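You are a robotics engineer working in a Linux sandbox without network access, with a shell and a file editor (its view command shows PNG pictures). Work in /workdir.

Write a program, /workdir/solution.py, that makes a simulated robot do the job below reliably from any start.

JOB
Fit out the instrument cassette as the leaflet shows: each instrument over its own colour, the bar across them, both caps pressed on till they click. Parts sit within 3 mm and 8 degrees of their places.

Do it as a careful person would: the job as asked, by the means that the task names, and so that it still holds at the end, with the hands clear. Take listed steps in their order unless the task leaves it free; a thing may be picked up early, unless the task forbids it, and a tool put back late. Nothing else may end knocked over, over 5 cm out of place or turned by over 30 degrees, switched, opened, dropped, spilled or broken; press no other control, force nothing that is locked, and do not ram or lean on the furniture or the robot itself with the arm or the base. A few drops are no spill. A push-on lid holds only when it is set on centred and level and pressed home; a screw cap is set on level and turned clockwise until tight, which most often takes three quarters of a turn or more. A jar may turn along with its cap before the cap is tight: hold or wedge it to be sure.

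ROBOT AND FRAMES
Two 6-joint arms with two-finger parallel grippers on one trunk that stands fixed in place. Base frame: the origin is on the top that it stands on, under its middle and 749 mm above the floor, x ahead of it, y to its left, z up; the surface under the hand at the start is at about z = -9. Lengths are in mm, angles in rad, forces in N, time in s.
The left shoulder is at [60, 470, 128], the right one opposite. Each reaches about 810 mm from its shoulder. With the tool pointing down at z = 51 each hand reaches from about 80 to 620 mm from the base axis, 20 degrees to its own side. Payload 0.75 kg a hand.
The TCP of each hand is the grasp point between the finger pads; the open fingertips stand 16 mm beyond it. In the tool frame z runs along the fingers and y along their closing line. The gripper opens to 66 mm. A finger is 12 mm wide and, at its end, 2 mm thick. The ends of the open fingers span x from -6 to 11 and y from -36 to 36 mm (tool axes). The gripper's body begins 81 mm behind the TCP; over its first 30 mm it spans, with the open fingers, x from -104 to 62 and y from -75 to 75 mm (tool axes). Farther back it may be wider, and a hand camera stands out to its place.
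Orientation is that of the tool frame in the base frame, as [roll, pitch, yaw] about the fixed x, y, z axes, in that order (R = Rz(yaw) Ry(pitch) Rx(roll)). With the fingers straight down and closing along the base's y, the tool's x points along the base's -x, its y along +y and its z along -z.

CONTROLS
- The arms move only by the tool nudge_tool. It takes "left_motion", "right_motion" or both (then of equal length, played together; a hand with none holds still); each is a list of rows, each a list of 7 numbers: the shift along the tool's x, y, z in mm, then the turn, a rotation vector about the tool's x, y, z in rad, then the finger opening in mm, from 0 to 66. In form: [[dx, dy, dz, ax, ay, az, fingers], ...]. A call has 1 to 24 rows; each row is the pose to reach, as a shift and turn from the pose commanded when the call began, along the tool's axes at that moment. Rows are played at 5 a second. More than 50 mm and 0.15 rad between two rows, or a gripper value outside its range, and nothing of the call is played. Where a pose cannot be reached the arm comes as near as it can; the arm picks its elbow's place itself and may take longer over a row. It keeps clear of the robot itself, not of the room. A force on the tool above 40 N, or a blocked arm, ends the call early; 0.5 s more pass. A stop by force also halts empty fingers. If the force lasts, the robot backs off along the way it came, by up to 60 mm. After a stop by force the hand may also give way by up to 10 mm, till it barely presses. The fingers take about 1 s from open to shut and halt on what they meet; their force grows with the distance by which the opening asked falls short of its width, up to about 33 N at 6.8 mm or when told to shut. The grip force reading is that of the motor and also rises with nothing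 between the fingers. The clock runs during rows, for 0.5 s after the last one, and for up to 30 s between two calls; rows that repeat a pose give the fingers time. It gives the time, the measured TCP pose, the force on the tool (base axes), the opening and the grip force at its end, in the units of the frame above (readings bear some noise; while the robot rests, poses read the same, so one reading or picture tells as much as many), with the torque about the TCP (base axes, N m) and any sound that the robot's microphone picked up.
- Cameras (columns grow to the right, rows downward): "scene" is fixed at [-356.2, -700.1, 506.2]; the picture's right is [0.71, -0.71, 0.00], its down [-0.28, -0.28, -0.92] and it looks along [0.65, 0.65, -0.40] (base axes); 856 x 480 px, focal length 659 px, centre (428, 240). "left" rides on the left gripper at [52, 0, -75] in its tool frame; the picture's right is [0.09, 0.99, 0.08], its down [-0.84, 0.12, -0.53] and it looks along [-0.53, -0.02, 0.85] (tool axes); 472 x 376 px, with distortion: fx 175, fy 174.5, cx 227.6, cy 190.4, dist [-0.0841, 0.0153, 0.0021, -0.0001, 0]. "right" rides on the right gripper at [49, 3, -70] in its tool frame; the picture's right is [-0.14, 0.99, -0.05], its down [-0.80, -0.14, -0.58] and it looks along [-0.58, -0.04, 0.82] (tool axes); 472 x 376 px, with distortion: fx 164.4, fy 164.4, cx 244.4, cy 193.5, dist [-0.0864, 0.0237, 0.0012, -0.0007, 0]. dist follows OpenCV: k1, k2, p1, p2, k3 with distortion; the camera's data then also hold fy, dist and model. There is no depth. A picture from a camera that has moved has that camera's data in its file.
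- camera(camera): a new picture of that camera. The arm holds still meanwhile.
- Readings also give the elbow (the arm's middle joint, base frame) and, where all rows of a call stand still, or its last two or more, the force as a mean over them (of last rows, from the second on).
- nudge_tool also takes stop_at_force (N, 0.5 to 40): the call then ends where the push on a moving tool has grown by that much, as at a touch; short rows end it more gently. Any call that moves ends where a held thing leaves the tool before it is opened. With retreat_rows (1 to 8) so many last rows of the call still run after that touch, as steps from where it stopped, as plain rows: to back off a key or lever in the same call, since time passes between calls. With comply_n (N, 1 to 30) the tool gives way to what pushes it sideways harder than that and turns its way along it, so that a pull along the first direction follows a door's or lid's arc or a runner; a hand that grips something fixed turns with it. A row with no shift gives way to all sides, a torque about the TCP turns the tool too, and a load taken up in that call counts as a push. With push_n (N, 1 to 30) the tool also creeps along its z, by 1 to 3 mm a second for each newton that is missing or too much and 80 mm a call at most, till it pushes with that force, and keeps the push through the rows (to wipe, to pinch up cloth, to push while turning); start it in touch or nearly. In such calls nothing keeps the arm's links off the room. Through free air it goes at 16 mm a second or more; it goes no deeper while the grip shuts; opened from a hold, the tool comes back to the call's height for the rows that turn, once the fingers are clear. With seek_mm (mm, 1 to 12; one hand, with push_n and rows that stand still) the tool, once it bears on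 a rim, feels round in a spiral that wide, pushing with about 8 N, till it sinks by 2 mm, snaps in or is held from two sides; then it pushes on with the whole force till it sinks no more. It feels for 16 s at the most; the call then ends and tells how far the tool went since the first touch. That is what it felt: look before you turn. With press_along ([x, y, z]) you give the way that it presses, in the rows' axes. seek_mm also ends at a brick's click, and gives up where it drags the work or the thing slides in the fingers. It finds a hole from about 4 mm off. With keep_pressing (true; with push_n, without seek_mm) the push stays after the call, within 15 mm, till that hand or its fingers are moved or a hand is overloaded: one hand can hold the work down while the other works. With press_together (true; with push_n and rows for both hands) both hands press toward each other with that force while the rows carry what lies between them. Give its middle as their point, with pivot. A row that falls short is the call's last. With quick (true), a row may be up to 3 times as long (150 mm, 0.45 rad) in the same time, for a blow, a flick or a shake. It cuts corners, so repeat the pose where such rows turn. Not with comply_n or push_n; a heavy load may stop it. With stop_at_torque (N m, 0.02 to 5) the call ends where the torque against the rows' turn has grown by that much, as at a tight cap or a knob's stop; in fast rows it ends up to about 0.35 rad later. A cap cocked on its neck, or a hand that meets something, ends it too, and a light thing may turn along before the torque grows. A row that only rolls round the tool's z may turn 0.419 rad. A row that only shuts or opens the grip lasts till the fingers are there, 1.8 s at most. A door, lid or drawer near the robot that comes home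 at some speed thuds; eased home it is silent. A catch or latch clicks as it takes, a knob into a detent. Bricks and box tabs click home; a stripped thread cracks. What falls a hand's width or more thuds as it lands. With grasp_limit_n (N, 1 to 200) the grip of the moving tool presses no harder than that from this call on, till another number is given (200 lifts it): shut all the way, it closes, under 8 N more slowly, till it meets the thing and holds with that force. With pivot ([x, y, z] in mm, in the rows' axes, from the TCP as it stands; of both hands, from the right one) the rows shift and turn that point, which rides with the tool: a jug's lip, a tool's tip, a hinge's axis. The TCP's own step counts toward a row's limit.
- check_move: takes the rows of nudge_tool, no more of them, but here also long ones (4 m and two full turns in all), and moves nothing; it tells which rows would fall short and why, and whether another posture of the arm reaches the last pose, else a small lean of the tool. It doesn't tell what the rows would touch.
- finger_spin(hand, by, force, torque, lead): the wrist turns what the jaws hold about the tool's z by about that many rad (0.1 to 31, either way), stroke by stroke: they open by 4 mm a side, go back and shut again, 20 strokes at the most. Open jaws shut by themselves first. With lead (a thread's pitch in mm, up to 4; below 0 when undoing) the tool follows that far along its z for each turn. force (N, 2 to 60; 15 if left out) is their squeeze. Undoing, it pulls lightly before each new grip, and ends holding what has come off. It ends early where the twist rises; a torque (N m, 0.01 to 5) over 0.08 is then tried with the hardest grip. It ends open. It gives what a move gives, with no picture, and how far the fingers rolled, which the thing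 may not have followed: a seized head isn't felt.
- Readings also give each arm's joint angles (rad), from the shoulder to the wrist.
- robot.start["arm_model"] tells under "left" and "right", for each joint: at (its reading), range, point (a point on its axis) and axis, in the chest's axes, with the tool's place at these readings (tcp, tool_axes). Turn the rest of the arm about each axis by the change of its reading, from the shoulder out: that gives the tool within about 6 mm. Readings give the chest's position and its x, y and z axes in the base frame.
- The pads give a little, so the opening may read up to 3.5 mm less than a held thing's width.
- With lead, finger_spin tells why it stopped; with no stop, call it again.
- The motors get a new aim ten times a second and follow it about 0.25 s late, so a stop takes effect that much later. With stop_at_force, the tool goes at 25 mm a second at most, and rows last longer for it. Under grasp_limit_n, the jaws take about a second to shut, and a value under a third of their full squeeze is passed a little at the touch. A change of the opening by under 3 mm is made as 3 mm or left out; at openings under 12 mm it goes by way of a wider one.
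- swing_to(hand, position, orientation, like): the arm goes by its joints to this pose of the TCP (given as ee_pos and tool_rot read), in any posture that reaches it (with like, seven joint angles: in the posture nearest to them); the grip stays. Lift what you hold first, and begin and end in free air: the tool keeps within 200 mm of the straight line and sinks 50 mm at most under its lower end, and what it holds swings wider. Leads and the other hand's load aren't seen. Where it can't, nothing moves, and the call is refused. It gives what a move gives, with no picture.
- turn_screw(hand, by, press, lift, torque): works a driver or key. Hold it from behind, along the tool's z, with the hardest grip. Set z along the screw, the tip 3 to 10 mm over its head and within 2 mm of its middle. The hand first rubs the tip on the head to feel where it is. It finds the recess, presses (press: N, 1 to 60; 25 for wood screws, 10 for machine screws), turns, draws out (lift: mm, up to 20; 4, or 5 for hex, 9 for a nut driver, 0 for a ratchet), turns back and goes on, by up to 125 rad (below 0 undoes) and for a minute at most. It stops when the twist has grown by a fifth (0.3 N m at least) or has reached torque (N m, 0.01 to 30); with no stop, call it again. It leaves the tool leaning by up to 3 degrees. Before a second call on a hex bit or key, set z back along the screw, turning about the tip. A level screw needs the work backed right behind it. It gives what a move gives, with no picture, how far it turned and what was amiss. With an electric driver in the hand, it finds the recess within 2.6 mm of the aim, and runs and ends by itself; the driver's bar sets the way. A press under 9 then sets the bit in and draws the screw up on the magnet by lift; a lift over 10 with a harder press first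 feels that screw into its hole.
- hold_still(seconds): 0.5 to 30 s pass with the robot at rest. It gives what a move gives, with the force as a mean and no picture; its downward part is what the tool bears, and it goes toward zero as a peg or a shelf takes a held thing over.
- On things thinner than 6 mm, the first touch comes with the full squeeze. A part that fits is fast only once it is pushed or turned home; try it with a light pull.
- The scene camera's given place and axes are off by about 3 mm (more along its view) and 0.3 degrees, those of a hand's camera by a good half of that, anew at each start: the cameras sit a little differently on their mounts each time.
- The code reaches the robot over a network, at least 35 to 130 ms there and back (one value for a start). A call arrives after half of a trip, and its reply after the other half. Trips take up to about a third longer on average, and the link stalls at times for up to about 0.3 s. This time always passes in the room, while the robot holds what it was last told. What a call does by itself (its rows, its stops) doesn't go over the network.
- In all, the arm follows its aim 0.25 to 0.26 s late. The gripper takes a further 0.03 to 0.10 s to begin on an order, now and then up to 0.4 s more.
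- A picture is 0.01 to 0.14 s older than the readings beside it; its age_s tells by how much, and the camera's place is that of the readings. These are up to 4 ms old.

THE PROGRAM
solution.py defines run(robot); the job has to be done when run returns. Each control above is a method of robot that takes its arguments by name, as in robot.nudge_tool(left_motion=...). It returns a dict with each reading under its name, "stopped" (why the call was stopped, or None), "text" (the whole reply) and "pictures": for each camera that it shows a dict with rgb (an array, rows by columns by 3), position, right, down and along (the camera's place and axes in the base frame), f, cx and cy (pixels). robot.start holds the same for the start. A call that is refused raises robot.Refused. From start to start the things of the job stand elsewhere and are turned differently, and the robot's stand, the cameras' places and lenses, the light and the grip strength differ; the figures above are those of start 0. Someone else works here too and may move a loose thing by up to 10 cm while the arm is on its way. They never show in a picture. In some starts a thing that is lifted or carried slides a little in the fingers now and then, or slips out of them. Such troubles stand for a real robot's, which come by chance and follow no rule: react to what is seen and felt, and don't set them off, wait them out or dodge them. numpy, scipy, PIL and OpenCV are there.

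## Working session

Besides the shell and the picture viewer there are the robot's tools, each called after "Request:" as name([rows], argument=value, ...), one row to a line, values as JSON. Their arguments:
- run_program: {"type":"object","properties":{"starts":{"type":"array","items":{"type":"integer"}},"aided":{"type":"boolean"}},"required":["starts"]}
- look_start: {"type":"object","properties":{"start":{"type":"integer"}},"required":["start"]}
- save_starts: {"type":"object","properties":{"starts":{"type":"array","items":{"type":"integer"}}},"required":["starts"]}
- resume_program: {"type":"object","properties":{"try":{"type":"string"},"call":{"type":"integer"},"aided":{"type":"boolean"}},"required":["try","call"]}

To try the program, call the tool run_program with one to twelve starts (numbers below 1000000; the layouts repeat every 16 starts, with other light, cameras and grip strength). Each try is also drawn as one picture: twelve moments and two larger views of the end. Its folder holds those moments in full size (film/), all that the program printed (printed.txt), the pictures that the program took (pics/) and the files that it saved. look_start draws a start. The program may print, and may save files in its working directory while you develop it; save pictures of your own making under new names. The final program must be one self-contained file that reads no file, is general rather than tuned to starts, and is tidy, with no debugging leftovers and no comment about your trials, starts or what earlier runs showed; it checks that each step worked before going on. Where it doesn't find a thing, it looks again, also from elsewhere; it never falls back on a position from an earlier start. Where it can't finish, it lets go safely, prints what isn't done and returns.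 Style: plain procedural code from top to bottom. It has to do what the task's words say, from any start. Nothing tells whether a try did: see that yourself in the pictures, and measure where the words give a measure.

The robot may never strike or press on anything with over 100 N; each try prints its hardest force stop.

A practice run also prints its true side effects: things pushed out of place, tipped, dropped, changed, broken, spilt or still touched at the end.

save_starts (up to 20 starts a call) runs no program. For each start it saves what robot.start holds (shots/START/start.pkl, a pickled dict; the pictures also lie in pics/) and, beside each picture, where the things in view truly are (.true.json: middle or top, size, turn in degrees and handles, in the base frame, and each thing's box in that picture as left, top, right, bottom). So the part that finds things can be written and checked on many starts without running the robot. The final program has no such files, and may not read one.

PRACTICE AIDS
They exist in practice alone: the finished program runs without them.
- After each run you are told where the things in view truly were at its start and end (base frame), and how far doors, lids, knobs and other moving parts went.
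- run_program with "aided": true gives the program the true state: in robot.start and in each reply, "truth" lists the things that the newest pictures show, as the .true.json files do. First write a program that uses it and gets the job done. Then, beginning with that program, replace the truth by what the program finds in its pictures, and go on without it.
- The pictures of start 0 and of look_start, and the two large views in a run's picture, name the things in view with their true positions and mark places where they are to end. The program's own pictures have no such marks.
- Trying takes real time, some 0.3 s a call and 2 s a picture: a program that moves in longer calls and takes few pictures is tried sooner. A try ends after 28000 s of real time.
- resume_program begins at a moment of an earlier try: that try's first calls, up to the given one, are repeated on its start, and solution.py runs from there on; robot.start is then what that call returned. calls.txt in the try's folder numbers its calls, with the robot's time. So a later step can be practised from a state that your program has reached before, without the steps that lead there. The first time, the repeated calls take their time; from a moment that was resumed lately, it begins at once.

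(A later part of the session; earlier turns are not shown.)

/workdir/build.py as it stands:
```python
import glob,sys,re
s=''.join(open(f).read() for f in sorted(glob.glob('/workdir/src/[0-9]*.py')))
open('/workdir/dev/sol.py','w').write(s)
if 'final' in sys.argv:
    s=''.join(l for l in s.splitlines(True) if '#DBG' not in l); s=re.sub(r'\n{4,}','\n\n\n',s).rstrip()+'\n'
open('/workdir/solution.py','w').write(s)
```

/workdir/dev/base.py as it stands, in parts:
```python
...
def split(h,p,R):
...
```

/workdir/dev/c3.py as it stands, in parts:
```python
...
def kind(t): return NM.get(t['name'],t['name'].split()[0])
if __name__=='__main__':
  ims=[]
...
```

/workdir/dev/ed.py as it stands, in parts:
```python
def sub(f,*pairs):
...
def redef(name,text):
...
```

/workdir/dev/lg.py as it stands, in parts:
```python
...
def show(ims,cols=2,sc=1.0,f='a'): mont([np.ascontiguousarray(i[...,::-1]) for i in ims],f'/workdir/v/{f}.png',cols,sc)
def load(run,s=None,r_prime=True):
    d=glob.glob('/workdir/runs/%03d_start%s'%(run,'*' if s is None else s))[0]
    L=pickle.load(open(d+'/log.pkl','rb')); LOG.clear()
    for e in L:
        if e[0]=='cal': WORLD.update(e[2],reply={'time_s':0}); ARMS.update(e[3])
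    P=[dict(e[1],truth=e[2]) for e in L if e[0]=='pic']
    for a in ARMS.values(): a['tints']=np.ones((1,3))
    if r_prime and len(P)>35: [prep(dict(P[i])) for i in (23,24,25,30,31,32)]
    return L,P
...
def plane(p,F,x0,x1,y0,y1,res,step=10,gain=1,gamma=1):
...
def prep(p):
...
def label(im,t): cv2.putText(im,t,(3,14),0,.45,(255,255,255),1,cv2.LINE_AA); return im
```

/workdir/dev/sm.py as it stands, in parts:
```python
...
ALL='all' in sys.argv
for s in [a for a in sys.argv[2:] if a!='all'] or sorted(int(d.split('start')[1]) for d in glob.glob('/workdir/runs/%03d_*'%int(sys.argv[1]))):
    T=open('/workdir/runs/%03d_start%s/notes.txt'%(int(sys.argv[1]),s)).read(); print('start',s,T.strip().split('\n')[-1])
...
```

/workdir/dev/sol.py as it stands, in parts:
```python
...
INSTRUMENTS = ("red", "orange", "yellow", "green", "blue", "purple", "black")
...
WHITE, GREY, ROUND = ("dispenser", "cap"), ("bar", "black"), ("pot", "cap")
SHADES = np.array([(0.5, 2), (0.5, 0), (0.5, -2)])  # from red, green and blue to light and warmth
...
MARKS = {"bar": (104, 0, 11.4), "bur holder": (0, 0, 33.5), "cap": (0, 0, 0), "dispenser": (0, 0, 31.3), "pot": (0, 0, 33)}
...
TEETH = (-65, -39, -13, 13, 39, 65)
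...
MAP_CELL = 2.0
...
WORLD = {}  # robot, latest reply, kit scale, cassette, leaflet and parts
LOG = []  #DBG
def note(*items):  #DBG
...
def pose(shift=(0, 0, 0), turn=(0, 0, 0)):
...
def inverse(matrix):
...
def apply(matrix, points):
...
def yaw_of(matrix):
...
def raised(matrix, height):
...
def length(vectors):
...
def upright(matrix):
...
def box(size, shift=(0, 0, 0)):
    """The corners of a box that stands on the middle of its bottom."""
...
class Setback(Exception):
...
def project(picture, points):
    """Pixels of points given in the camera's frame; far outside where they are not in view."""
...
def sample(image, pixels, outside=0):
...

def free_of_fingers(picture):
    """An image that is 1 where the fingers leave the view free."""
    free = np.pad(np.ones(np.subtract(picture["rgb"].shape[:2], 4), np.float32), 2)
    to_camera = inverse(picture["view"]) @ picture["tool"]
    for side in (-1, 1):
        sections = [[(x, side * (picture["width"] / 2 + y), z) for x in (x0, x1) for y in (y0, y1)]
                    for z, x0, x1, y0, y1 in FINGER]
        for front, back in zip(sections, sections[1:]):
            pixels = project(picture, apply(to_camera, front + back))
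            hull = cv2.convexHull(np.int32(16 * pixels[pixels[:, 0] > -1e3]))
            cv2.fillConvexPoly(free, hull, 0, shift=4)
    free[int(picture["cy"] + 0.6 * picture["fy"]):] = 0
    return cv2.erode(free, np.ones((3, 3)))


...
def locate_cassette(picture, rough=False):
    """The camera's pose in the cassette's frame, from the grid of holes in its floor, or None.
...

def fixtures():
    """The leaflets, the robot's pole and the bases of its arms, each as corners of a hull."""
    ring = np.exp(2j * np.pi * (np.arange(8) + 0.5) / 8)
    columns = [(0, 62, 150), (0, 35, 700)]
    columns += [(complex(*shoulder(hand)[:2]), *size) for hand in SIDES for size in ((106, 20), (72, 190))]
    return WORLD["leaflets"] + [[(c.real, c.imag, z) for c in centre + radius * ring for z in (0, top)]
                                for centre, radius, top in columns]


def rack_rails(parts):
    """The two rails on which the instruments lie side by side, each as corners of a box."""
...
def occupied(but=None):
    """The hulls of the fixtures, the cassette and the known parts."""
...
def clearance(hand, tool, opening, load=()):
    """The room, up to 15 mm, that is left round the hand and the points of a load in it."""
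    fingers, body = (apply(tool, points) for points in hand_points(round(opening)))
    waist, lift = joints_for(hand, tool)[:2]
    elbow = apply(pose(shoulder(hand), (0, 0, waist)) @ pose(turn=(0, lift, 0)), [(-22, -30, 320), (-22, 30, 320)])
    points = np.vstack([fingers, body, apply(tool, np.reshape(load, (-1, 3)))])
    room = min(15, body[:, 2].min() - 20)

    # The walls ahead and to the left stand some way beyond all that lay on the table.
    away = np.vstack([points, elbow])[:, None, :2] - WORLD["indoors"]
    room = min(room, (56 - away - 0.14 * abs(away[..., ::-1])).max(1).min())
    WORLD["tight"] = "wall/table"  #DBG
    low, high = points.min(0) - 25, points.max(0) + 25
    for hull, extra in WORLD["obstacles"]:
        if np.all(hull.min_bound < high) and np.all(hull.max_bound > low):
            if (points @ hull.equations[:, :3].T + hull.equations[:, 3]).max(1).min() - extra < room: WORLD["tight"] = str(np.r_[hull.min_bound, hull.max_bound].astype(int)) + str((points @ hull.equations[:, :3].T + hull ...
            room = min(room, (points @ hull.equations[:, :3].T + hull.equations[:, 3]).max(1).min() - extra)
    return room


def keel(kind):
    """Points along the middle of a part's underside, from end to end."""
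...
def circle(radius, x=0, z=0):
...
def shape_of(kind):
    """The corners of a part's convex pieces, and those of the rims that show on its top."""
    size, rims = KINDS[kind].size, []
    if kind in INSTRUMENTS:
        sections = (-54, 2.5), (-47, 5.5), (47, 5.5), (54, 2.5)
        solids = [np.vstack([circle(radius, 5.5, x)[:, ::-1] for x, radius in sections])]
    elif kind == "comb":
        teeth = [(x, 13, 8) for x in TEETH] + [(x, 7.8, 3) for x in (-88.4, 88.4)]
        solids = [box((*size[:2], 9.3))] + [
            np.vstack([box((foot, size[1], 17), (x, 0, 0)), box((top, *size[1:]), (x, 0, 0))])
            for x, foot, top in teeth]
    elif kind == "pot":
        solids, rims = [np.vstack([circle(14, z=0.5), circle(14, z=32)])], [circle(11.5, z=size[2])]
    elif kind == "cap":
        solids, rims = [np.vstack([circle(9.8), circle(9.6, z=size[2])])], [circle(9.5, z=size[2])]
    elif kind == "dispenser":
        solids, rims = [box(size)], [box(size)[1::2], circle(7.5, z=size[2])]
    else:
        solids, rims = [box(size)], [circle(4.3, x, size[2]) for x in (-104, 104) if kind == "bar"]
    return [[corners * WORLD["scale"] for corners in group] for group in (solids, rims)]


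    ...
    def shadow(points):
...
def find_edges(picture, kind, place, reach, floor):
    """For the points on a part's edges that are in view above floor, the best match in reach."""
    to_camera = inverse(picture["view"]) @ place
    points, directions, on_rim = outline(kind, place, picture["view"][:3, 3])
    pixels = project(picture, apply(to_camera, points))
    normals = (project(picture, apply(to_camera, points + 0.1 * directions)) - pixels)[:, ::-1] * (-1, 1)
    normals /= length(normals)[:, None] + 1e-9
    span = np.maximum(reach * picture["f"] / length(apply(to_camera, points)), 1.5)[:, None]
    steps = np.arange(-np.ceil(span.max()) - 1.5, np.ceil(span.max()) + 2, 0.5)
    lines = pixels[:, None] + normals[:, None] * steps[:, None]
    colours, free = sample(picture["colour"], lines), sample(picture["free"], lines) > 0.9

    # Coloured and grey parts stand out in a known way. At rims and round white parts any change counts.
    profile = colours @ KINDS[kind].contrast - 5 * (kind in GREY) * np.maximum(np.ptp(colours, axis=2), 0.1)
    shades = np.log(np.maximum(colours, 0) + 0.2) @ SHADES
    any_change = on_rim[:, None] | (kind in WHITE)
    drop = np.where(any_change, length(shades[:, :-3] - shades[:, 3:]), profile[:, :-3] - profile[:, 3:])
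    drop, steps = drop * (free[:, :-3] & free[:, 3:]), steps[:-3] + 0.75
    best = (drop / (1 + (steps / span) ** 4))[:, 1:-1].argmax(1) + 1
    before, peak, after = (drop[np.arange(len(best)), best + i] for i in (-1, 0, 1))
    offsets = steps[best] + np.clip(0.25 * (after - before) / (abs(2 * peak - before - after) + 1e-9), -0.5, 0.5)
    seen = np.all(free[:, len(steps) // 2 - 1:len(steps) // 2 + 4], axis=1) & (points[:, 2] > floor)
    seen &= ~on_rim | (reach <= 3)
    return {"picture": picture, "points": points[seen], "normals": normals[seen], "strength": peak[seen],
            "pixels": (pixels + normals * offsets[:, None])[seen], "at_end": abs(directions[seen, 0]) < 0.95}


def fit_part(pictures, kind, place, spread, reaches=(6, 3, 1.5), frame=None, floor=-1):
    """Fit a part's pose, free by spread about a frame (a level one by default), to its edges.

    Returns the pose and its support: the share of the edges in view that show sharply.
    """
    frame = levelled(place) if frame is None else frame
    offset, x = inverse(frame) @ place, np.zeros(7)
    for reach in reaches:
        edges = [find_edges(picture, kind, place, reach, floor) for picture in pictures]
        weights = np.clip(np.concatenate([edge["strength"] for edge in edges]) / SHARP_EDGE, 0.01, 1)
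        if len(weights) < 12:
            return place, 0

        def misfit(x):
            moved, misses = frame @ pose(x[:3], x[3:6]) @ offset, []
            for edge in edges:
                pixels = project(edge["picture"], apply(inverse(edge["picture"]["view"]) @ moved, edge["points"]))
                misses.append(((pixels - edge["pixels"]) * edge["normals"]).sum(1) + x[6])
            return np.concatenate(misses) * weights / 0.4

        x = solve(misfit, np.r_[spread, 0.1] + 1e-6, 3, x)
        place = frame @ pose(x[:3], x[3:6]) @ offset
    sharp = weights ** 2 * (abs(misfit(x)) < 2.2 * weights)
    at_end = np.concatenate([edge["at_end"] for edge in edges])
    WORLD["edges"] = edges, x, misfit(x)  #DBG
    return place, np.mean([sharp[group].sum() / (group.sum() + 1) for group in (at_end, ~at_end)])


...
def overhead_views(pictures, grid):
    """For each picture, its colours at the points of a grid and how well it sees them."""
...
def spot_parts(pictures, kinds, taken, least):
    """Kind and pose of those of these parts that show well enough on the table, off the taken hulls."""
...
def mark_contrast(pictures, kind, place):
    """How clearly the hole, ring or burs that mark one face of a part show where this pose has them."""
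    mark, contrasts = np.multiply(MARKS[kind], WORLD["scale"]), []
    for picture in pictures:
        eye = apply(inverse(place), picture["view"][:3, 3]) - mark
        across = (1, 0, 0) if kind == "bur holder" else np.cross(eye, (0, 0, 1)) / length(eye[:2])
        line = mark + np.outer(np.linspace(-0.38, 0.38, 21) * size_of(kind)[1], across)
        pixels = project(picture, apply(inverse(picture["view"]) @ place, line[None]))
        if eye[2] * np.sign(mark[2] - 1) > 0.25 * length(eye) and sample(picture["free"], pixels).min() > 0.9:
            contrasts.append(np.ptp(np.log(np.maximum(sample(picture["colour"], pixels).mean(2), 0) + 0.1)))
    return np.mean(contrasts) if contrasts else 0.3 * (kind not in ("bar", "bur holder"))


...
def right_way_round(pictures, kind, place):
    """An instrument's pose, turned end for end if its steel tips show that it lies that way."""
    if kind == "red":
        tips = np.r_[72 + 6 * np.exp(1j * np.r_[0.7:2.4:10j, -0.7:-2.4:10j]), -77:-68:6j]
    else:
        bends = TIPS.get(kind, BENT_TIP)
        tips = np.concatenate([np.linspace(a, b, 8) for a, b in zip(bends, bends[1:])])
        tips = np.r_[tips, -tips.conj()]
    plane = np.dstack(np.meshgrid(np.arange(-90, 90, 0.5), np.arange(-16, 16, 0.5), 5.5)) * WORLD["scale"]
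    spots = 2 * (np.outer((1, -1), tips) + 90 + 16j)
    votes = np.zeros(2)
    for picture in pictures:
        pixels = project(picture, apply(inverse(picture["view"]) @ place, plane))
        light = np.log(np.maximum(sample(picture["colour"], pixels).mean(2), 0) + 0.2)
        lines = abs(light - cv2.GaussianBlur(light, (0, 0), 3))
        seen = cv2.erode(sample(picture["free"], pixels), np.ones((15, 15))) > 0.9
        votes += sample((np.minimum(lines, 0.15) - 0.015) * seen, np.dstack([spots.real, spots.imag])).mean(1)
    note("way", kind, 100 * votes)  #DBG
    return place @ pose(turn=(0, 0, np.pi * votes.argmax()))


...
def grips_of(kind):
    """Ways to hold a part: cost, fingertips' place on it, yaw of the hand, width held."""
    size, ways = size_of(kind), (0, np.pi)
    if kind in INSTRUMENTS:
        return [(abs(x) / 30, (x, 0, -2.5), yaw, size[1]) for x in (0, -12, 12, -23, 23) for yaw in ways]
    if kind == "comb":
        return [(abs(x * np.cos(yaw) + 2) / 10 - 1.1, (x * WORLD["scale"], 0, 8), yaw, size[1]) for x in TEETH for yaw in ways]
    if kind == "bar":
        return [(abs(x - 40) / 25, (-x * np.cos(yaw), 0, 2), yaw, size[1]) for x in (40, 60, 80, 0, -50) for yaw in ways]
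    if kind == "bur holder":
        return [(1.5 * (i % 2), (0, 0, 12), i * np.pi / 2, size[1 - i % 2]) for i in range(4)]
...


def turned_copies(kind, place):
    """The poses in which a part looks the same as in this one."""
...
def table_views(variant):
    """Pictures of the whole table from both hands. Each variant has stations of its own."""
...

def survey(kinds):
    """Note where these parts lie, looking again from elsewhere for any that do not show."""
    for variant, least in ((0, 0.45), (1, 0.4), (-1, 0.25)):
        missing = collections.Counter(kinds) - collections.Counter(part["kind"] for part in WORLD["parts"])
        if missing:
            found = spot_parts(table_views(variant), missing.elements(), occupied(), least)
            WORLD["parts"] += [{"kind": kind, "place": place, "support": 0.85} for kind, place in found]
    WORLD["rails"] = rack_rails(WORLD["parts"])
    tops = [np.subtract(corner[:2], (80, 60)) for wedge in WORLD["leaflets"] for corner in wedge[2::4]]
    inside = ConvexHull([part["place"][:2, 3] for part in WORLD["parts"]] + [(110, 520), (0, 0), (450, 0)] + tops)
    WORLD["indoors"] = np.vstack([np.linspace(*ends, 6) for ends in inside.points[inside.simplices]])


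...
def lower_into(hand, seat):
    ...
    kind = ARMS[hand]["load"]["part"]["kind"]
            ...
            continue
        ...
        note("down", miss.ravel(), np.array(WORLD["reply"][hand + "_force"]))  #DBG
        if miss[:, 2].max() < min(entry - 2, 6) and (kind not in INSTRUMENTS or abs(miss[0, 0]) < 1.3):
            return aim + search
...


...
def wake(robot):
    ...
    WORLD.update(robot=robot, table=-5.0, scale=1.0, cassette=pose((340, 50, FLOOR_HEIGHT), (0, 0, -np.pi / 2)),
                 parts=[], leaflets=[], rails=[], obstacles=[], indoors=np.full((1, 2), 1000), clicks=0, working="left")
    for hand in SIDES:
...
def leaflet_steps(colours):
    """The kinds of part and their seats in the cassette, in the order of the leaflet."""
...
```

View /workdir/v/a.png

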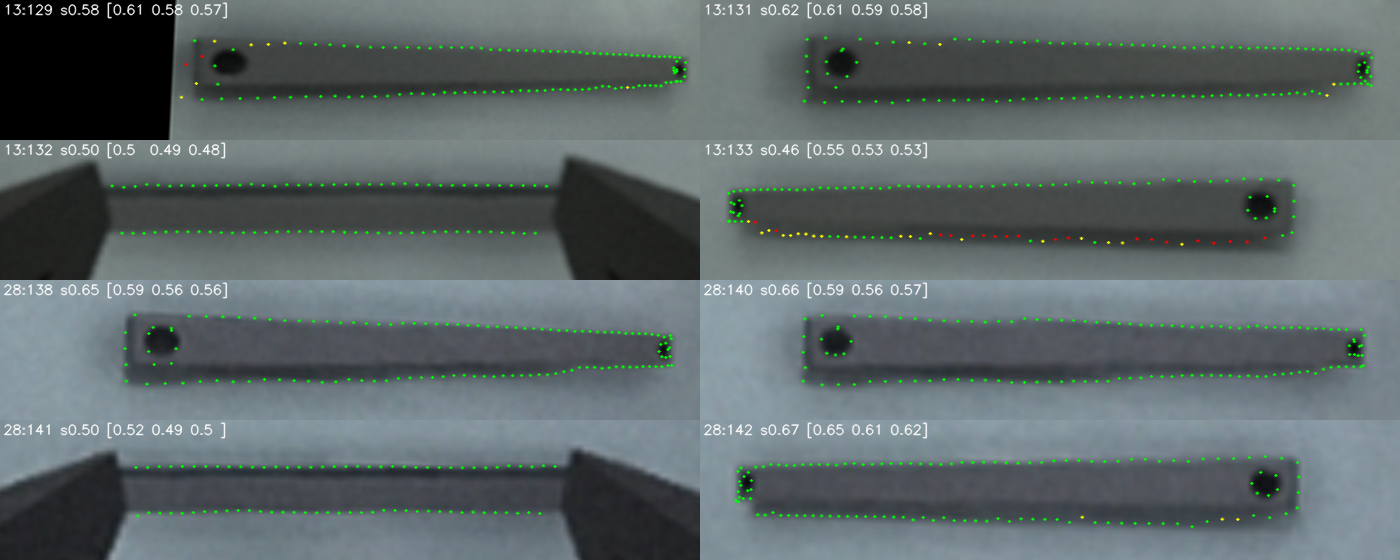

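```bash
cd /workdir/dev; cat > h9.py <<'E'
from lg import *
from c3 import kind
import os,inspect
if not os.path.exists('bar.pkl'):
  D=[]
  for d in sorted(glob.glob('/workdir/runs/02[235]_*')+glob.glob('/workdir/runs/019_*')):
    r,s=int(d[14:17]),int(d.split('start')[1]); L,P=load(r,s); n={}
    for e in L:
        if e[0]=='fit' and e[2]=='bar':
            t=[t for t in P[e[1]]['truth'] if kind(t)=='bar']; w=e[4]
            if w in('over','near','lies') and not(t and length(e[3][:2,3]-t[0]['centre'][:2])<15): w='false' if w=='lies' else None
            elif w in('over','near','lies') and (t[0]['tilt']>5 or e[3][2,2]<.999) or (r,s)==(25,13) and w in('held','check') or r==23 and w=='held': w=None
            n[w]=n.get(w,0)+1
            if w and (n[w]<=4 or w=='false' and n[w]%7==0): D.append((r,s,w,WORLD['scale'],prep(P[e[1]]),e[3]))
  pickle.dump(D,open('bar.pkl','wb'))
D=pickle.load(open('bar.pkl','rb'))
S0,F0=inspect.getsource(sol.shape_of),inspect.getsource(sol.find_edges)
def variant(solid,rims,anyc):
    exec(S0.replace('''[box(size)], [circle(4.3, x, size[2]) for x in (-104, 104) if kind == "bar"]''',solid+', [circle(4.3, x, size[2]) for x in (-104, 104)]*'+rims),sol.__dict__)
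    exec(F0.replace('any_change = on_rim[:, None] | (kind in WHITE)','any_change = ~on_rim[:, None] & %s; profile=np.where(on_rim[:,None],-.5*shades[...,0],profile)'%anyc).replace('(reach <= 3)','True'),sol.__dict__)
def fit(p,pl,w,d):
    if w=='held': p=dict(p,free=np.pad(np.ones(np.subtract(p["free"].shape, 6), np.float32), 3)); p["free"][int(p["cy"] + 0.6 * p["fy"]):] = 0
    return fit_part([p],'bar',pl@pose((d,d,0)),(10,10,.05,0,0,.2) if w!='held' else (1,.3,1,.03,.025,.015),(6,3,1.5) if w!='held' else (3,1.5,1))
def ev(name,ref):
    R={}
    for (r,s,w,WORLD['scale'],p,pl),rf in zip(D,ref):
        for d in (-2.5,2.5) if w in('over','near','lies') else (0,):
            f,sup=fit(p,pl,w,d); R.setdefault(w,[]).append((abs(apply(inverse(rf)@f,(0,0,0))[1]),sup))
    print(name,' | '.join('%s e%.1f/%.1f s%d/%d/%d'%(w,np.mean(R[w],0)[0],np.max(R[w],0)[0],*np.percentile(np.array(R[w])[:,1]*100,(5,50,95))) for w in sorted(R)),flush=True)
if __name__=='__main__':
    variant('[box(size)[1::2]]','20',True); ref=[fit(p,pl,w,0)[0] if w in('over','near','lies') else pl for r,s,w,WORLD['scale'],p,pl in D]
    exec(S0,sol.__dict__); exec(F0,sol.__dict__); ev('V0',ref)
    for n,a in (('V1',('[box(size)]','5',False)),('V2',('[box(size)]','5',True)),('V3',('[box(size)[1::2]]','5',True))): variant(*a); ev(n,ref)
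E
python3 h9.py
```

```text
V0 check e0.3/1.3 s42/55/65 | false e1.1/4.3 s26/46/73 | held e0.2/1.1 s39/74/88 | lies e1.7/3.3 s49/60/85 | near e0.2/1.3 s50/83/95 | over e0.5/2.6 s54/82/96
V1 check e0.5/2.1 s20/42/58 | false e1.1/4.3 s22/37/55 | held e0.3/1.8 s29/58/79 | lies e1.5/3.0 s46/53/88 | near e0.1/1.0 s64/85/97 | over e0.3/1.6 s56/91/98
V2 check e0.7/1.8 s38/55/65 | false e1.5/7.1 s24/39/63 | held e0.3/2.0 s38/62/80 | lies e1.2/3.1 s48/63/94 | near e0.1/0.7 s71/85/96 | over e0.2/1.6 s61/90/97
V3 check e1.4/3.7 s43/55/69 | false e1.6/6.2 s24/40/67 | held e0.3/1.5 s38/62/80 | lies e0.7/2.9 s49/50/93 | near e0.1/0.7 s71/85/97 | over e0.2/1.6 s57/89/97
```

```bash
cd /workdir/dev; cat > h10.py <<'E'
from h9 import *
def holes(picture,place,reach=9):
    out=[]
    for x in (-104,104):
        span=np.arange(-reach-8,reach+8.1,.25); grid=np.dstack(np.meshgrid(span,span,0))+np.multiply((x,0,11.4),WORLD['scale'])
        px=project(picture,apply(inverse(picture['view'])@place,grid))
        light=np.log(np.maximum(sample(picture['colour'],px).mean(2),0)+.1)
        dark=(cv2.GaussianBlur(light,(0,0),16)-cv2.GaussianBlur(light,(0,0),8))*(cv2.erode(sample(picture['free'],px),np.ones((25,25)))>.9)
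        dark=dark[32:-32,32:-32]; j,i=np.unravel_index(dark.argmax(),dark.shape)
        out.append((span[32+i],span[32+j],dark.max() if dark[len(dark)//2,len(dark)//2]!=0 else np.nan))
    return np.array(out)
R={}
for r,s,w,WORLD['scale'],p,pl in D: R.setdefault(w,[]).append(holes(p,pl))
for w in R:
    X=np.array(R[w]); c=X[:,:,2]; print(w,len(X),'seen',np.isfinite(c).sum(1).tolist().count(2),np.isfinite(c).sum(1).tolist().count(1),'contrast',np.nanpercentile(c,(0,5,25,50,75,95,100)))
    ok=(c>.1).all(1); print('   spacing',np.percentile(X[ok,1,0]-X[ok,0,0],(0,10,50,90,100)) if ok.any() else '','lat',np.percentile(abs(X[...,1][c>.1]),(50,90,100)))
E
python3 h10.py
```

```text
over 26 seen 25 1 contrast [0.19 0.25 0.36 0.43 0.56 0.69 0.76]
   spacing [-2.5  -1.65 -0.25  0.8   1.25] lat [0.5  1.25 3.5 ]
near 22 seen 16 6 contrast [0.19 0.22 0.33 0.47 0.56 0.66 0.77]
   spacing [-3.   -1.12  0.25  1.5   2.  ] lat [0.38 1.25 3.25]
held 78 seen 56 22 contrast [0.01 0.08 0.13 0.18 0.26 0.47 0.73]
   spacing [-11.5  -6.   -1.    6.5  13. ] lat [0.5 5.  9. ]
check 38 seen 33 5 contrast [0.09 0.11 0.15 0.21 0.24 0.3  0.35]
   spacing [-10.25  -5.7   -2.75   5.7   13.25] lat [3. 9. 9.]
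lies 12 seen 6 0 contrast [0.37 0.38 0.42 0.46 0.49 0.62 0.68]
   spacing [-0.5  -0.25  0.12  0.5   0.75] lat [1.25 2.   2.25]
false 30 seen 16 9 contrast [0.   0.01 0.07 0.11 0.14 0.25 0.26]
   spacing [-4.25 -4.15  8.25  9.55  9.75] lat [5.75 9.   9.  ]
```

```bash
cd /workdir && python3 - <<'E'
import sys; sys.path.insert(0,'/workdir/dev')
from ed import *
sub('30','''def free_of_fingers(''','''def log_light(picture, pixels):
    return np.log(np.maximum(sample(picture["colour"], pixels).mean(2), 0) + 0.15)


def free_of_fingers(''')
sub('60','np.log(np.maximum(sample(picture["colour"], pixels).mean(2), 0) + 0.1)','log_light(picture, pixels)','np.log(np.maximum(sample(picture["colour"], pixels).mean(2), 0) + 0.2)','log_light(picture, pixels)','0.3 * (kind not in ("bar"','0.28 * (kind not in ("bar"')
sub('55','''def fit_part(''','''def find_bar_holes(picture, place, reach):
    """Weighty matches for the holes of a bar on the table, whose outline merges with its shadow."""
    span, inner = np.arange(-reach - 11, reach + 11, 0.25), np.s_[32:-32, 32:-32]
    for hole in np.multiply(MARKS["bar"], [(1, 1, 1), (-1, 1, 1)]) * WORLD["scale"]:
        pixels = project(picture, apply(inverse(picture["view"]) @ place, hole + np.dstack(np.meshgrid(span, span, 0))))
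        light = log_light(picture, pixels)
        dark = (cv2.GaussianBlur(light, (0, 0), 16) - cv2.GaussianBlur(light, (0, 0), 8))[inner]
        if sample(picture["free"], pixels[inner]).min() > 0.9:
            yield {"picture": picture, "points": np.tile(hole, (200, 1)), "normals": np.tile(np.eye(2), (100, 1)),
                   "strength": np.full(200, 0.8 * dark.max()), "pixels": pixels[inner].reshape(-1, 2)[dark.argmax()],
                   "at_end": np.ones(200, bool)}


def fit_part(''','''        weights = np.clip(''','''        if kind == "bar" and upright(place) and abs(place[2, 3]) < 1:
            edges += [hole for picture in pictures for hole in find_bar_holes(picture, place, reach)]
        weights = np.clip(''')
E
python3 build.py; cd dev; python3 - <<'E'
import sys; sys.path.insert(0,'/workdir/dev')
from h9 import *
D[:]=[d[:5]+(raised(d[5],-d[5][2,3]) if d[2] in('over','near','lies') else d[5],) for d in D]
ev('new',[fit(p,pl,w,0)[0] if w in('over','near','lies') else pl for r,s,w,WORLD['scale'],p,pl in D])
E
python3 h3.py 25 13 131 153 157 366; python3 h3.py 25 28 140 166; for s in 19 28 30 13; do grep -h "tight" ../runs/025_start$s/notes.txt | head -4 | cut -c1-170; done
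```

```text
new check e0.3/1.3 s42/55/65 | false e1.6/14.2 s23/45/73 | held e0.2/1.1 s39/74/88 | lies e0.1/0.9 s49/76/95 | near e0.0/0.1 s72/87/97 | over e0.0/0.1 s78/92/98
131 bar d1 z6 tilt0 s0.85 was 0.53 | ([-3, -2, 0], 0) 6s
153 bar d73 z11 tilt1 s0.39 was 0.39 | ([-6, -454, -6], 0) 5s
157 bar d219 z7 tilt90 s0.62 was 0.66 | ([85, 340, -1], 0) 5s
366 bar d159 z23 tilt0 s0.73 was 0.73 | ([69, -349, -18], 0) 6s
140 bar d0 z5 tilt0 s0.87 was 0.59 | ([-4, 2, 0], 0) 5s
166 bar d115 z11 tilt90 s0.47 was 0.57 | ([-40, -362, -5], 0) 5s
436 tight 6 7 [ 5.42 -5.01] wall/table [284.55 353.81 142.54] [280.52 347.52  89.45]
718 tight 0 6 [-0.35 15.  ] wall/table [218.52 230.82 230.28] [220. 130. 230.]
788 tight 12 13 [ 15.   -12.41] [ -6 403   0 126 536 190]97/156/261 [319.16 370.13 209.44] [170.54 510.53 160.59]
792 tight 27 28 [-12.4  -14.21] [ -6 403   0 126 536 190]94/156/261 [170.32 511.7  160.13] [125.2  467.35 160.59]
799 tight 0 28 [-13.36   0.67] [ -6 403   0 126 536 190]94/156/261 [126.44 467.35 161.75] [196.64 500.27 160.59]
413 tight 5 48 [ 0.72 15.  ] wall/table [404.62 450.52  75.05] [398.29  -4.4   80.39]
651 tight 27 28 [15.   -0.77] wall/table [298.97 400.14 228.77] [220. 230. 230.]
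663 tight 0 6 [-0.83 15.  ] wall/table [219.76 229.5  230.74] [220. 130. 230.]
927 tight 22 45 [15.   -0.67] wall/table [474.9  150.73 178.42] [227.96 481.47 162.01]
```

```bash
cd /workdir/dev; grep -h -B1 "tight" ../runs/025_start20/notes.txt | head -8 | cut -c1-170; grep -h "leaflet" ../runs/025_start20/notes.txt; grep -h "hop\|down\|^43. plan\|^44. plan" ../runs/025_start15/notes.txt | awk '$1>433 && $1<505' | cut -c1-130 | head -14;  grep -h "hop\|down\| plan\|changed" ../runs/025_start18/notes.txt | awk '$1>215 && $1<298' | cut -c1-130 | head -20
```

```text
278 travel [-14.34]
278 tight 9 10 [ 15.   -14.34] wall/table [341.31 240.64 154.51] [255.36 336.42 141.61]
--
283 travel [-14.59]
283 tight 0 6 [-14.59   0.81] wall/table [255.51 336.78 141.99] [252.97 329.05  89.59]
--
311 travel [-6.62]
311 tight 12 13 [15.   -6.62] wall/table [343.61 234.34 139.59] [246.98 287.66 141.59]
103 leaflet 375 565 [500.47  -0.01   0.57] [-165.23  294.68] 267.04
103 leaflet 63 110 [504.12  -0.     0.58] [-792.12 -457.69] 227.1
443 plan left 10.6 [ 9.29 -2.3  13.77] [ 0.17  0.29 -0.94] [-0.99  0.05 -0.16]
468 hop 0 [0. 0.] [-0.81  1.39 13.68 -0.82  0.73 13.44] [-11.2  20.2  15.8]
471 hop 1 [ 0.33 -0.42] [0.55 0.71 9.2  0.55 0.32 9.34] [ 2.8 -8.7 14.5]
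475 hop 2 [ 0.11 -0.63] [-0.58 -0.04  8.52 -0.58 -0.29  8.62] [ 2.  -5.8 13.2]
479 hop 3 [ 0.34 -0.57] [-0.38 -0.07  8.61 -0.38  0.13  8.22] [ 1.8 -7.5 15.6]
483 hop 4 [-0.   -0.66] [ 0.15 -1.12 15.99  0.15 -1.83 16.55] [ 2.1 -9.9 22.5]
486 hop 5 [ 0.83 -0.4 ] [-0.93  0.75 13.47 -0.93  0.08 13.56] [  2.9 -10.9  21.8]
489 hop 6 [0.62 0.5 ] [-1.54  1.29 14.04 -1.54  1.13 14.04] [-0.4 -3.7 19.6]
492 hop 7 [ 0.91 -1.38] [ 1.15 -0.77 16.36  1.15 -1.61 16.76] [  1.7 -10.1  23.8]
495 hop 8 [1.78 0.02] [ 0.56  1.55 14.01  0.56  0.42 13.67] [  2.8 -10.2  21.9]
498 hop 9 [-0.21 -0.14] [-1.18  0.06 13.   -1.18  0.07 13.39] [  2.5 -10.9  21.7]
501 hop 10 [ 1.51 -1.65] [-0.24 -1.29 13.78 -0.24 -2.13 13.52] [-0.8 -5.4 19.8]
218 plan right 1.57 [-17.67   0.    24.79] [ 0.32  0.   -0.95] [-0.95  0.   -0.32]
231 changed
243 hop 0 [0. 0.] [ 1.07 -0.09 -0.54  1.07  0.05  0.02] [ 8.  16.2 12.9]
245 changed
245 down [-2.2   0.6   3.51 -2.24  0.53 -0.17] [ 0.  -1.6 -4.7]
250 hop 1 [-0.43  0.01] [ 1.51 -2.7   6.36  1.49 -3.45  8.56] [ 0.3  0.5 12.1]
251 changed
254 hop 2 [-1.03  1.24] [-0.45 -0.62  0.02 -0.45 -0.57  1.38] [ 6.2 13.5 14.5]
255 changed
255 down [-3.29  0.73  5.28 -3.37 -0.08  0.08] [ 1.1 -2.6 11.9]
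260 hop 3 [-0.85  1.48] [ 0.34  0.48  4.03  0.32 -0.09  6.46] [ 4.8  9.6 15.3]
265 hop 4 [-1.47  1.31] [ 1.12 -0.81  7.37  1.1  -0.23  9.9 ] [ 4.7  8.7 14. ]
269 hop 5 [-1.02  1.19] [0.19 1.31 4.56 0.19 0.72 5.74] [ 2.   6.2 13.9]
274 hop 6 [-1.68  1.85] [ 1.06 -0.25  6.8   1.03  0.17  9.94] [ 6.1 10.4 17.6]
279 hop 7 [-2.43  0.48] [-0.94  1.23  2.89 -0.94  1.86  3.66] [ 6.7 13.3 14.2]
284 hop 8 [-0.72  0.77] [ 3.05 -1.05  6.57  3.01 -0.83 10.23] [ 7.5 15.3 16.3]
288 hop 9 [-3.7   1.38] [-3.09  0.73  2.67 -3.1   0.48  4.01] [ 0.6  1.5 10.4]
293 hop 10 [-1.22 -0.33] [ 0.38 -0.1   2.83  0.37 -0.8   4.75] [ 7.3 13.3 13.5]
297 hop 11 [-1.28  1.91] [-0.01  1.03  2.66 -0.02  0.8   4.66] [ 2.3  2.4 11.4]
```

```bash
cd /workdir/dev; cat > h11.py <<'E'
# axial errors of instruments: truth vs down vs check
from lg import *
from c3 import kind
import re
X=[]
for d in sorted(glob.glob('/workdir/runs/%03d_*'%int(sys.argv[1]))):
    r,s=int(d[14:17]),int(d.split('start')[1]); L=pickle.load(open(d+'/log.pkl','rb')); P=[e[2] for e in L if e[0]=='pic']; o=[]
    for e in L:
        if e[0]!='note': continue
        w=e[2].replace('[',' ').replace(']',' ').split()
        if w[0]=='====': k=w[1]
        if w[0]=='down': down=float(w[1])
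        if w[0]=='check' and k in INSTRUMENTS:
            i=int(w[1]); T=P[i]+P[i-1]; C=np.unique([t['centre'] for t in T if kind(t)=='comb'],axis=0); t=[t for t in T if kind(t)==k]; t0=[t for t in P[i-2] if kind(t)==k]
            if len(C)!=2 or not t: continue
            ax=(C[1]-C[0])/length(C[1]-C[0]); tr=(t[0]['centre']-C.mean(0))@ax; before=(t0[0]['centre']-C.mean(0))@ax if t0 else np.nan
            X.append((tr,before,down,float(w[2]),INSTRUMENTS.index(k)))
            if abs(tr)>1.6: print(s,k,np.array(X[-1][:4]))
X=np.array(X); print('n',len(X),'true,before,down,check mean',np.nanmean(X,0)[:4],'sd',np.nanstd(X,0)[:4]); E=X[:,1:4]-X[:,:1]; print('minus true',np.nanmean(E,0),np.nanstd(E,0))
print('by kind true',np.array([X[X[:,4]==i,0].mean() for i in range(7)]),'check-true',np.array([E[X[:,4]==i,2].mean() for i in range(7)])); print(t[0])
E
python3 h11.py 25; python3 - <<'E'
import sys; sys.path.insert(0,'/workdir/dev')
from lg import *
from c3 import kind
L,P=load(25,18)
for i in range(47,56): print(i,[(t['centre'],t['tilt'],t['yaw']) for t in P[i]['truth'] if kind(t)=='comb' and t['centre'][0]<320],end=';')
E
```

```text
13 red [2.22 1.23 0.11 0.67]
16 purple [1.61 1.61 1.09 1.72]
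20 blue [-1.91 -1.91 -0.82 -0.26]
22 orange [-1.86 -1.86  0.18  0.25]
28 red [1.82 1.82 0.84 1.33]
30 black [-1.62 -1.66 -0.22 -0.02]
n 83 true,before,down,check mean [-0.07 -0.15  0.26  0.42] sd [0.83 0.91 0.51 0.62]
minus true [-0.09  0.32  0.49] [0.38 0.68 0.72]
by kind true [ 0.42 -0.44  0.16 -0.11 -0.23 -0.07 -0.19] check-true [0.04 0.82 0.36 0.52 0.64 0.47 0.58]
{'name': 'black excavator', 'centre': [393.0, 57.0, 18.0], 'size': [11.0, 153.0, 11.0], 'yaw': -92.0, 'tilt': 0, 'foot_top_z': [12.0, 23.0]}
47 [([274.0, 136.0, 66.0], 0, -84.0)];48 [([274.0, 136.0, 16.0], 0, -84.0)];49 [([274.0, 137.0, 6.0], 0, -84.0)];50 [([272.0, 135.0, 14.0], 1, -83.0)];51 [([274.0, 137.0, 6.0], 0, -84.0)];52 [([274.0, 139.0, 17.0], 1, -83.0)];53 [([274.0, 141.0, 17.0], 1, -83.0)];54 [([274.0, 141.0, 16.0], 1, -84.0)];55 [([274.0, 143.0, 9.0], 1, -84.0)];
```

```bash
cd /workdir/dev; cat > h12.py <<'E'
# comb held re-measure when down, with floors; final axial offsets
from lg import *
from c3 import kind
for d in sorted(glob.glob('/workdir/runs/025_*')):
    r,s=int(d[14:17]),int(d.split('start')[1]); L,P=load(r,s); H=[]; o=[]
    for e in L:
        if e[0]=='fit' and e[4]=='held': H.append(e)
        if e[0]=='note' and e[2][:4]=='down' and H[-1][2]=='comb':
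            p=prep(P[H[-1][1]]); tool=p['tool']; pl=tool@inverse(P[H[-2][1]]['tool'])@H[-2][3]
            u=dict(p,free=np.pad(np.ones(np.subtract(p["free"].shape, 6), np.float32), 3)); u["free"][int(p["cy"] + 0.6 * p["fy"]):] = 0
            for fl in (-1,6):
                b=fit_part([u],'comb',pl,np.zeros(6),(1,),floor=fl)[1]; q,sup=fit_part([u],'comb',pl,(1,.3,1,.03,.025,.015),(3,1.5,1),tool@pose((0,0,14)),fl)
                o.append('%d>%d:%.0f'%(100*b,100*sup,abs(apply(inverse(pl)@q,keel('comb'))[:,2]).max()))
            o.append('|')
    T={}
    for p in P[-25:]:
        C=np.unique([t['centre'] for t in p['truth'] if kind(t)=='comb'],axis=0)
        if len(C)==2: T.update({kind(t):(t['centre']-C.mean(0))@(C[1]-C[0])/length(C[1]-C[0]) for t in p['truth'] if kind(t) in INSTRUMENTS})
    print(s,*o[:12],np.array([T.get(k,np.nan) for k in INSTRUMENTS]).round(1))
E
python3 h12.py
```

```text
13 74>77:1 75>77:1 | 63>80:3 67>80:3 | [ 0.1 -0.8  0.1  0.  -1.1 -0.2  0. ]
15 76>83:2 78>85:2 | 57>79:1 57>79:1 | [-1.4 -0.9 -1.1 -0.4  0.3 -1.1  0.4]
16 68>76:3 70>79:2 | 77>82:4 78>83:4 | [-1.1 -0.8 -0.7 -0.5 -0.3  1.9  1.1]
18 67>75:3 69>77:4 | 61>74:4 63>75:4 | 56>73:5 58>73:5 | 58>74:5 61>75:5 | [ 0.8 -1.   0.3 -0.4 -0.3 -1.  -0.8]
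19 66>79:3 67>77:2 | 64>69:0 66>71:1 | [ 0.6 -0.5  0.2 -1.  -0.2 -1.4  0.4]
20 79>85:1 78>84:1 | 58>79:2 59>79:2 | [ 0.7  1.3 -0.1  0.5 -0.9 -0.3  0.3]
22 67>86:2 67>87:1 | 58>80:2 60>81:3 | [ 1.3 -0.3  0.1 -0.5 -1.1 -1.7 -2.3]
25 64>68:7 64>68:8 | 61>80:4 63>82:4 | 65>75:4 65>74:3 | [-0.4 -0.2 -0.1  0.   0.1  3.2  0.5]
26 80>83:1 79>83:1 | 79>82:2 81>83:1 | [-0.2  0.4  1.  -0.5  0.1  0.7  1.3]
27 80>82:2 83>85:1 | 55>71:1 58>71:2 | [ 0.3 -0.3  0.1 -0.5  0.9 -1.7 -1.3]
28 83>86:3 85>86:2 | 75>86:2 77>85:2 | [ 0.7 -0.5 -0.7  0.  -0.2  0.6  0.4]
30 74>81:2 77>82:2 | 73>77:2 72>79:1 | [ 1.6 -0.6  0.2  0.  -0.2 -1.4 -1.6]
```

```bash
cd /workdir/dev; cat > h13.py <<'E'
from lg import *
from c3 import kind
for d in sorted(glob.glob('/workdir/runs/02[25]_*')):
    r,s=int(d[14:17]),int(d.split('start')[1]); L,P=load(r,s); what={e[1]:(e[2],e[4]) for e in L if e[0]=='fit'}; last={}; done=set(); o=[]
    if s in (13,15): continue
    for p in P:
        C=np.unique([t['centre'] for t in p['truth'] if kind(t)=='comb'],axis=0); w=what.get(p['id'],('',''))
        if len(C)==2:
            for t in p['truth']:
                k=kind(t)
                if k in INSTRUMENTS:
                    a=(t['centre']-C.mean(0))@(C[1]-C[0])/length(C[1]-C[0])
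                    if w==(k,'check'): done.add(k)
                    if k in done and abs(a-last.get(k,a))>1.25: o.append('%s %.1f>%.1f at %d %s %s;'%(k,last[k],a,p['id'],*w))
                    last[k]=a
    H=[]
    for e in L:
        if e[0]=='fit' and e[4]=='held': H.append(e); p=prep(P[e[1]]); v=locate_cassette(p); WORLD['cassette']=WORLD['cassette'] if v is None else p['view']@inverse(v)
        if e[0]=='note' and e[2][:4]=='down' and H[-1][2]=='comb':
            S=[WORLD['cassette']@c for k,t in leaflet_steps(INSTRUMENTS) if k=='comb' for c in turned_copies(k,t)]; seat=min(S,key=lambda t:length((t-H[-1][3]).ravel()))
            q,sup=fit_part([p],'comb',seat,(1,.5,3,.005,.03,.005),(3,1.5,1),floor=5); t=min([t for t in p['truth'] if kind(t)=='comb'],key=lambda t:length(t['centre'][:2]-seat[:2,3]))
            o.append('[%d z%.1f,%.1f true %d-%d]'%(100*sup,*apply(inverse(seat)@q,keel('comb'))[[0,-1],2],*t['foot_top_z']))
    print(s,*o)
E
python3 h13.py
```

```text
4 [90 z-0.4,0.7 true 3-23] [89 z-0.0,1.5 true 3-23]
5 [91 z3.4,0.0 true -4-16] [88 z-0.0,1.3 true -4-16]
7 red -0.1>-1.8 at 84 green held; orange 1.1>-0.2 at 84 green held; red -1.8>-0.1 at 110 black check; orange -0.2>1.1 at 110 black check; orange 1.1>-0.7 at 140 bar held; [94 z0.7,-1.0 true 2-23] [80 z-0.7,0.7 true 2-28]
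8 [86 z-1.8,4.3 true -4-16] [90 z5.2,-0.9 true -4-16]
16 red 0.1>1.8 at 113 dispenser check; purple 2.1>0.8 at 113 dispenser check; black 0.9>-0.8 at 113 dispenser check; red 0.7>-1.1 at 149 cap over; orange 0.5>-0.8 at 149 cap over; [82 z2.2,4.2 true -3-18] [94 z4.1,0.3 true -5-15]
18 [81 z-0.5,4.6 true -3-16] [86 z4.1,0.3 true -3-16] [84 z5.3,-0.1 true -3-16] [85 z5.9,0.3 true -3-16] [85 z6.2,0.8 true -3-16] [88 z-2.6,2.5 true -3-16]
19 [86 z0.9,-3.6 true 2-23] [85 z0.4,-0.9 true 2-23]
20 red 1.7>-0.5 at 73 yellow held; [91 z-1.1,-0.2 true 3-23] [87 z-0.3,3.1 true 3-23]
22 orange -1.9>-0.1 at 80 yellow held; [93 z-2.0,1.1 true 3-22] [90 z-2.1,2.7 true 3-22]
25 orange 0.0>-1.8 at 84 green held; black -1.1>0.4 at 109 black check; purple 1.2>3.2 at 144 bar check; [79 z7.9,-1.0 true 2-23] [91 z5.8,0.5 true 2-22] [89 z-1.4,0.0 true 2-22]
26 [90 z-0.3,1.4 true -1-19] [92 z3.2,0.8 true 0-22]
27 purple -0.2>-1.7 at 140 bar check; [91 z0.4,-1.8 true -4-16] [80 z1.9,-2.5 true -4-16]
28 red 0.6>2.8 at 80 yellow held; blue 0.8>-0.6 at 114 black check; [92 z-3.1,1.2 true 2-22] [92 z2.8,1.1 true 3-23]
30 [91 z0.8,2.1 true 3-23] [91 z-3.1,0.5 true 3-23]
```

```bash
cd /workdir && python3 - <<'E'
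import sys; sys.path.insert(0,'/workdir/dev')
from ed import *
sub('70','miss[:, 2].max() < min(entry - 2, 6) and','miss[:, 2].max() < 6 and')
sub('65','(abs(x - 40) / 25, (-x * np.cos(yaw), 0, 2), yaw, size[1]) for x in (40, 60, 80, 0, -50)','(abs(x - 39) / 25, (-x * np.cos(yaw), 0, 4), yaw, size[1]) for x in TEETH')
E
python3 build.py; cd dev; cat > h14.py <<'E'
from lg import *
ims=[]
for r,s in ((25,15),(19,1),(25,18),(25,30),(25,20),(25,13),(25,27),(25,26)):
    L,P=load(r,s)
    for i in (22,): ims.append(label(plane(P[i],pose(),0,560,440,800,1.5,100,1.2,.8),'%d'%s))
show(ims,4)
E
python3 h14.py
```

```text
(no output)
```

View /workdir/v/a.png

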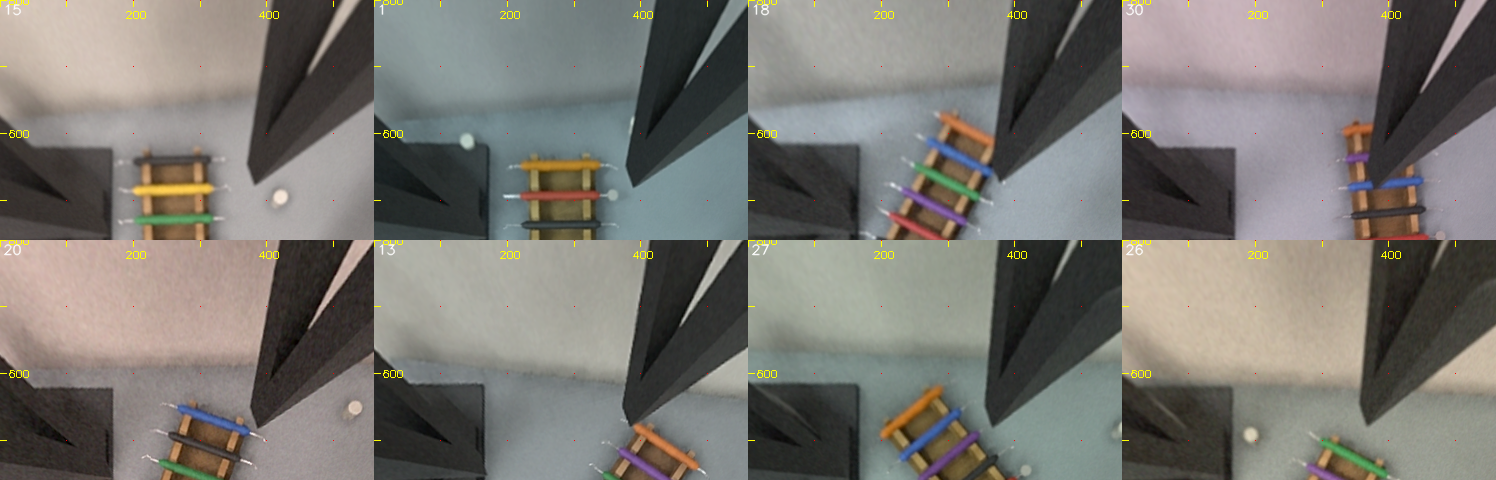

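```bash
cd /workdir && python3 - <<'E'
import sys; sys.path.insert(0,'/workdir/dev')
from ed import *
sub('50','''def fixtures():
    """The leaflets, the robot's pole''','''def table_edge(pictures):
    """A frame on the table's left edge, from the sharpest long line in these pictures."""
    best = 0, pose()
    for yaw in np.arange(-0.2, 0.2, 0.008):
        frame, ys = pose((300, 0, 0), (0, 0, yaw)), np.arange(540, 800, MAP_CELL)
        grid, steps, total = apply(frame, np.dstack(np.meshgrid(range(-300, 260, 8), ys, 0))), 0, 1e-3
        for colours, weights in overhead_views(pictures, grid):
            shades = np.log(np.maximum(colours, 0) + 0.2) @ SHADES
            weights = weights[3:] * (weights[:-3] > 0) * np.any(grid[:-3, :, :2] > (185, 590), axis=2)
            steps += (np.clip(shades[3:] - shades[:-3], -0.1, 0.1) * weights[..., None]).sum(1)
            total += weights.sum(1)
        strength = length(steps) / (total + 0.3 * total.max())
        best = max(best, (strength.max(), frame @ pose((0, ys[strength.argmax()] + 3, 0))), key=lambda b: b[0])
    note("edge", best[0], best[1][:2, 3], yaw_of(best[1]))  #DBG
    return best[1]


def find_walls(pictures):
    """The walls to the left and ahead, as corners of boxes. They stand clear of the table and all on it."""
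    edge = table_edge(pictures)
    inside = [np.add(part["place"][:3, 3], 63) for part in WORLD["parts"]] + [apply(edge, (200, 14, 0))]
    inside += [np.subtract(corner, (17, 60, 0)) for wedge in WORLD["leaflets"] for corner in wedge[2::4]]
    x, y = apply(inverse(edge), inside).max(0)[:2]
    return [apply(edge, box((2000, 2000, 2000), shift)) for shift in ((0, y + 1000, -500), (x + 1000, -500, -500))]


def fixtures():
    """The walls, the leaflets, the robot's pole''','''    return WORLD["leaflets"] + [[(c.real, c.imag, z) for c in centre + radius * ring for z in (0, top)]
                                for centre, radius, top in columns]''','''    columns = [[(c.real, c.imag, z) for c in centre + radius * ring for z in (0, top)] for centre, radius, top in columns]
    return WORLD["walls"] + WORLD["leaflets"] + columns''',
'''    points = np.vstack([fingers, body, apply(''','''    points = np.vstack([fingers, body, elbow, apply(''',
'''
    # The walls ahead and to the left stand some way beyond all that lay on the table.
    away = np.vstack([points, elbow])[:, None, :2] - WORLD["indoors"]
    room = min(room, (56 - away - 0.14 * abs(away[..., ::-1])).max(1).min())
''','')
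redef('survey','''
def survey(kinds):
    """Note where these parts lie, looking again from elsewhere for any that do not show."""
    for variant, least in ((0, 0.45), (1, 0.4), (-1, 0.25)):
        missing = collections.Counter(kinds) - collections.Counter(part["kind"] for part in WORLD["parts"])
        if missing:
            pictures = table_views(variant)
            found = spot_parts(pictures, missing.elements(), occupied(), least)
            WORLD["parts"] += [{"kind": kind, "place": place, "support": 0.85} for kind, place in found]
    WORLD.update(rails=rack_rails(WORLD["parts"]), walls=find_walls(pictures[:len(pictures) // 2]))
    LOG.append(("world", pickle.dumps({k: WORLD[k] for k in ("rails", "walls", "parts", "leaflets")})))  #DBG
''')
sub('90','leaflets=[], rails=[], obstacles=[], indoors=np.full((1, 2), 1000),','walls=[], leaflets=[], rails=[], obstacles=[],')
E
python3 build.py; cd dev; sed -i "s/WORLD.update(e\[2\],reply={'time_s':0})/WORLD.update(e[2],reply={'time_s':0},walls=[])/" lg.py; cat > h14.py <<'E'
from lg import *
ims=[]
for d in sorted(glob.glob('/workdir/runs/02[25]_*')+glob.glob('/workdir/runs/019_start[12]')):
    r,s=int(d[14:17]),int(d.split('start')[1]); L,P=load(r,s); t0=time.time(); e=table_edge([prep(p) for p in P[22:29]])
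    im=plane(P[22],e,-300,150,-40,40,1,0,1.2,.8); im[40,::6]=(255,0,0); ims.append(label(im,'%d %s'%(s,LOG[-1][2])))
print(time.time()-t0); show(ims,3)
E
python3 h14.py
```

```text
0.49114394187927246
```

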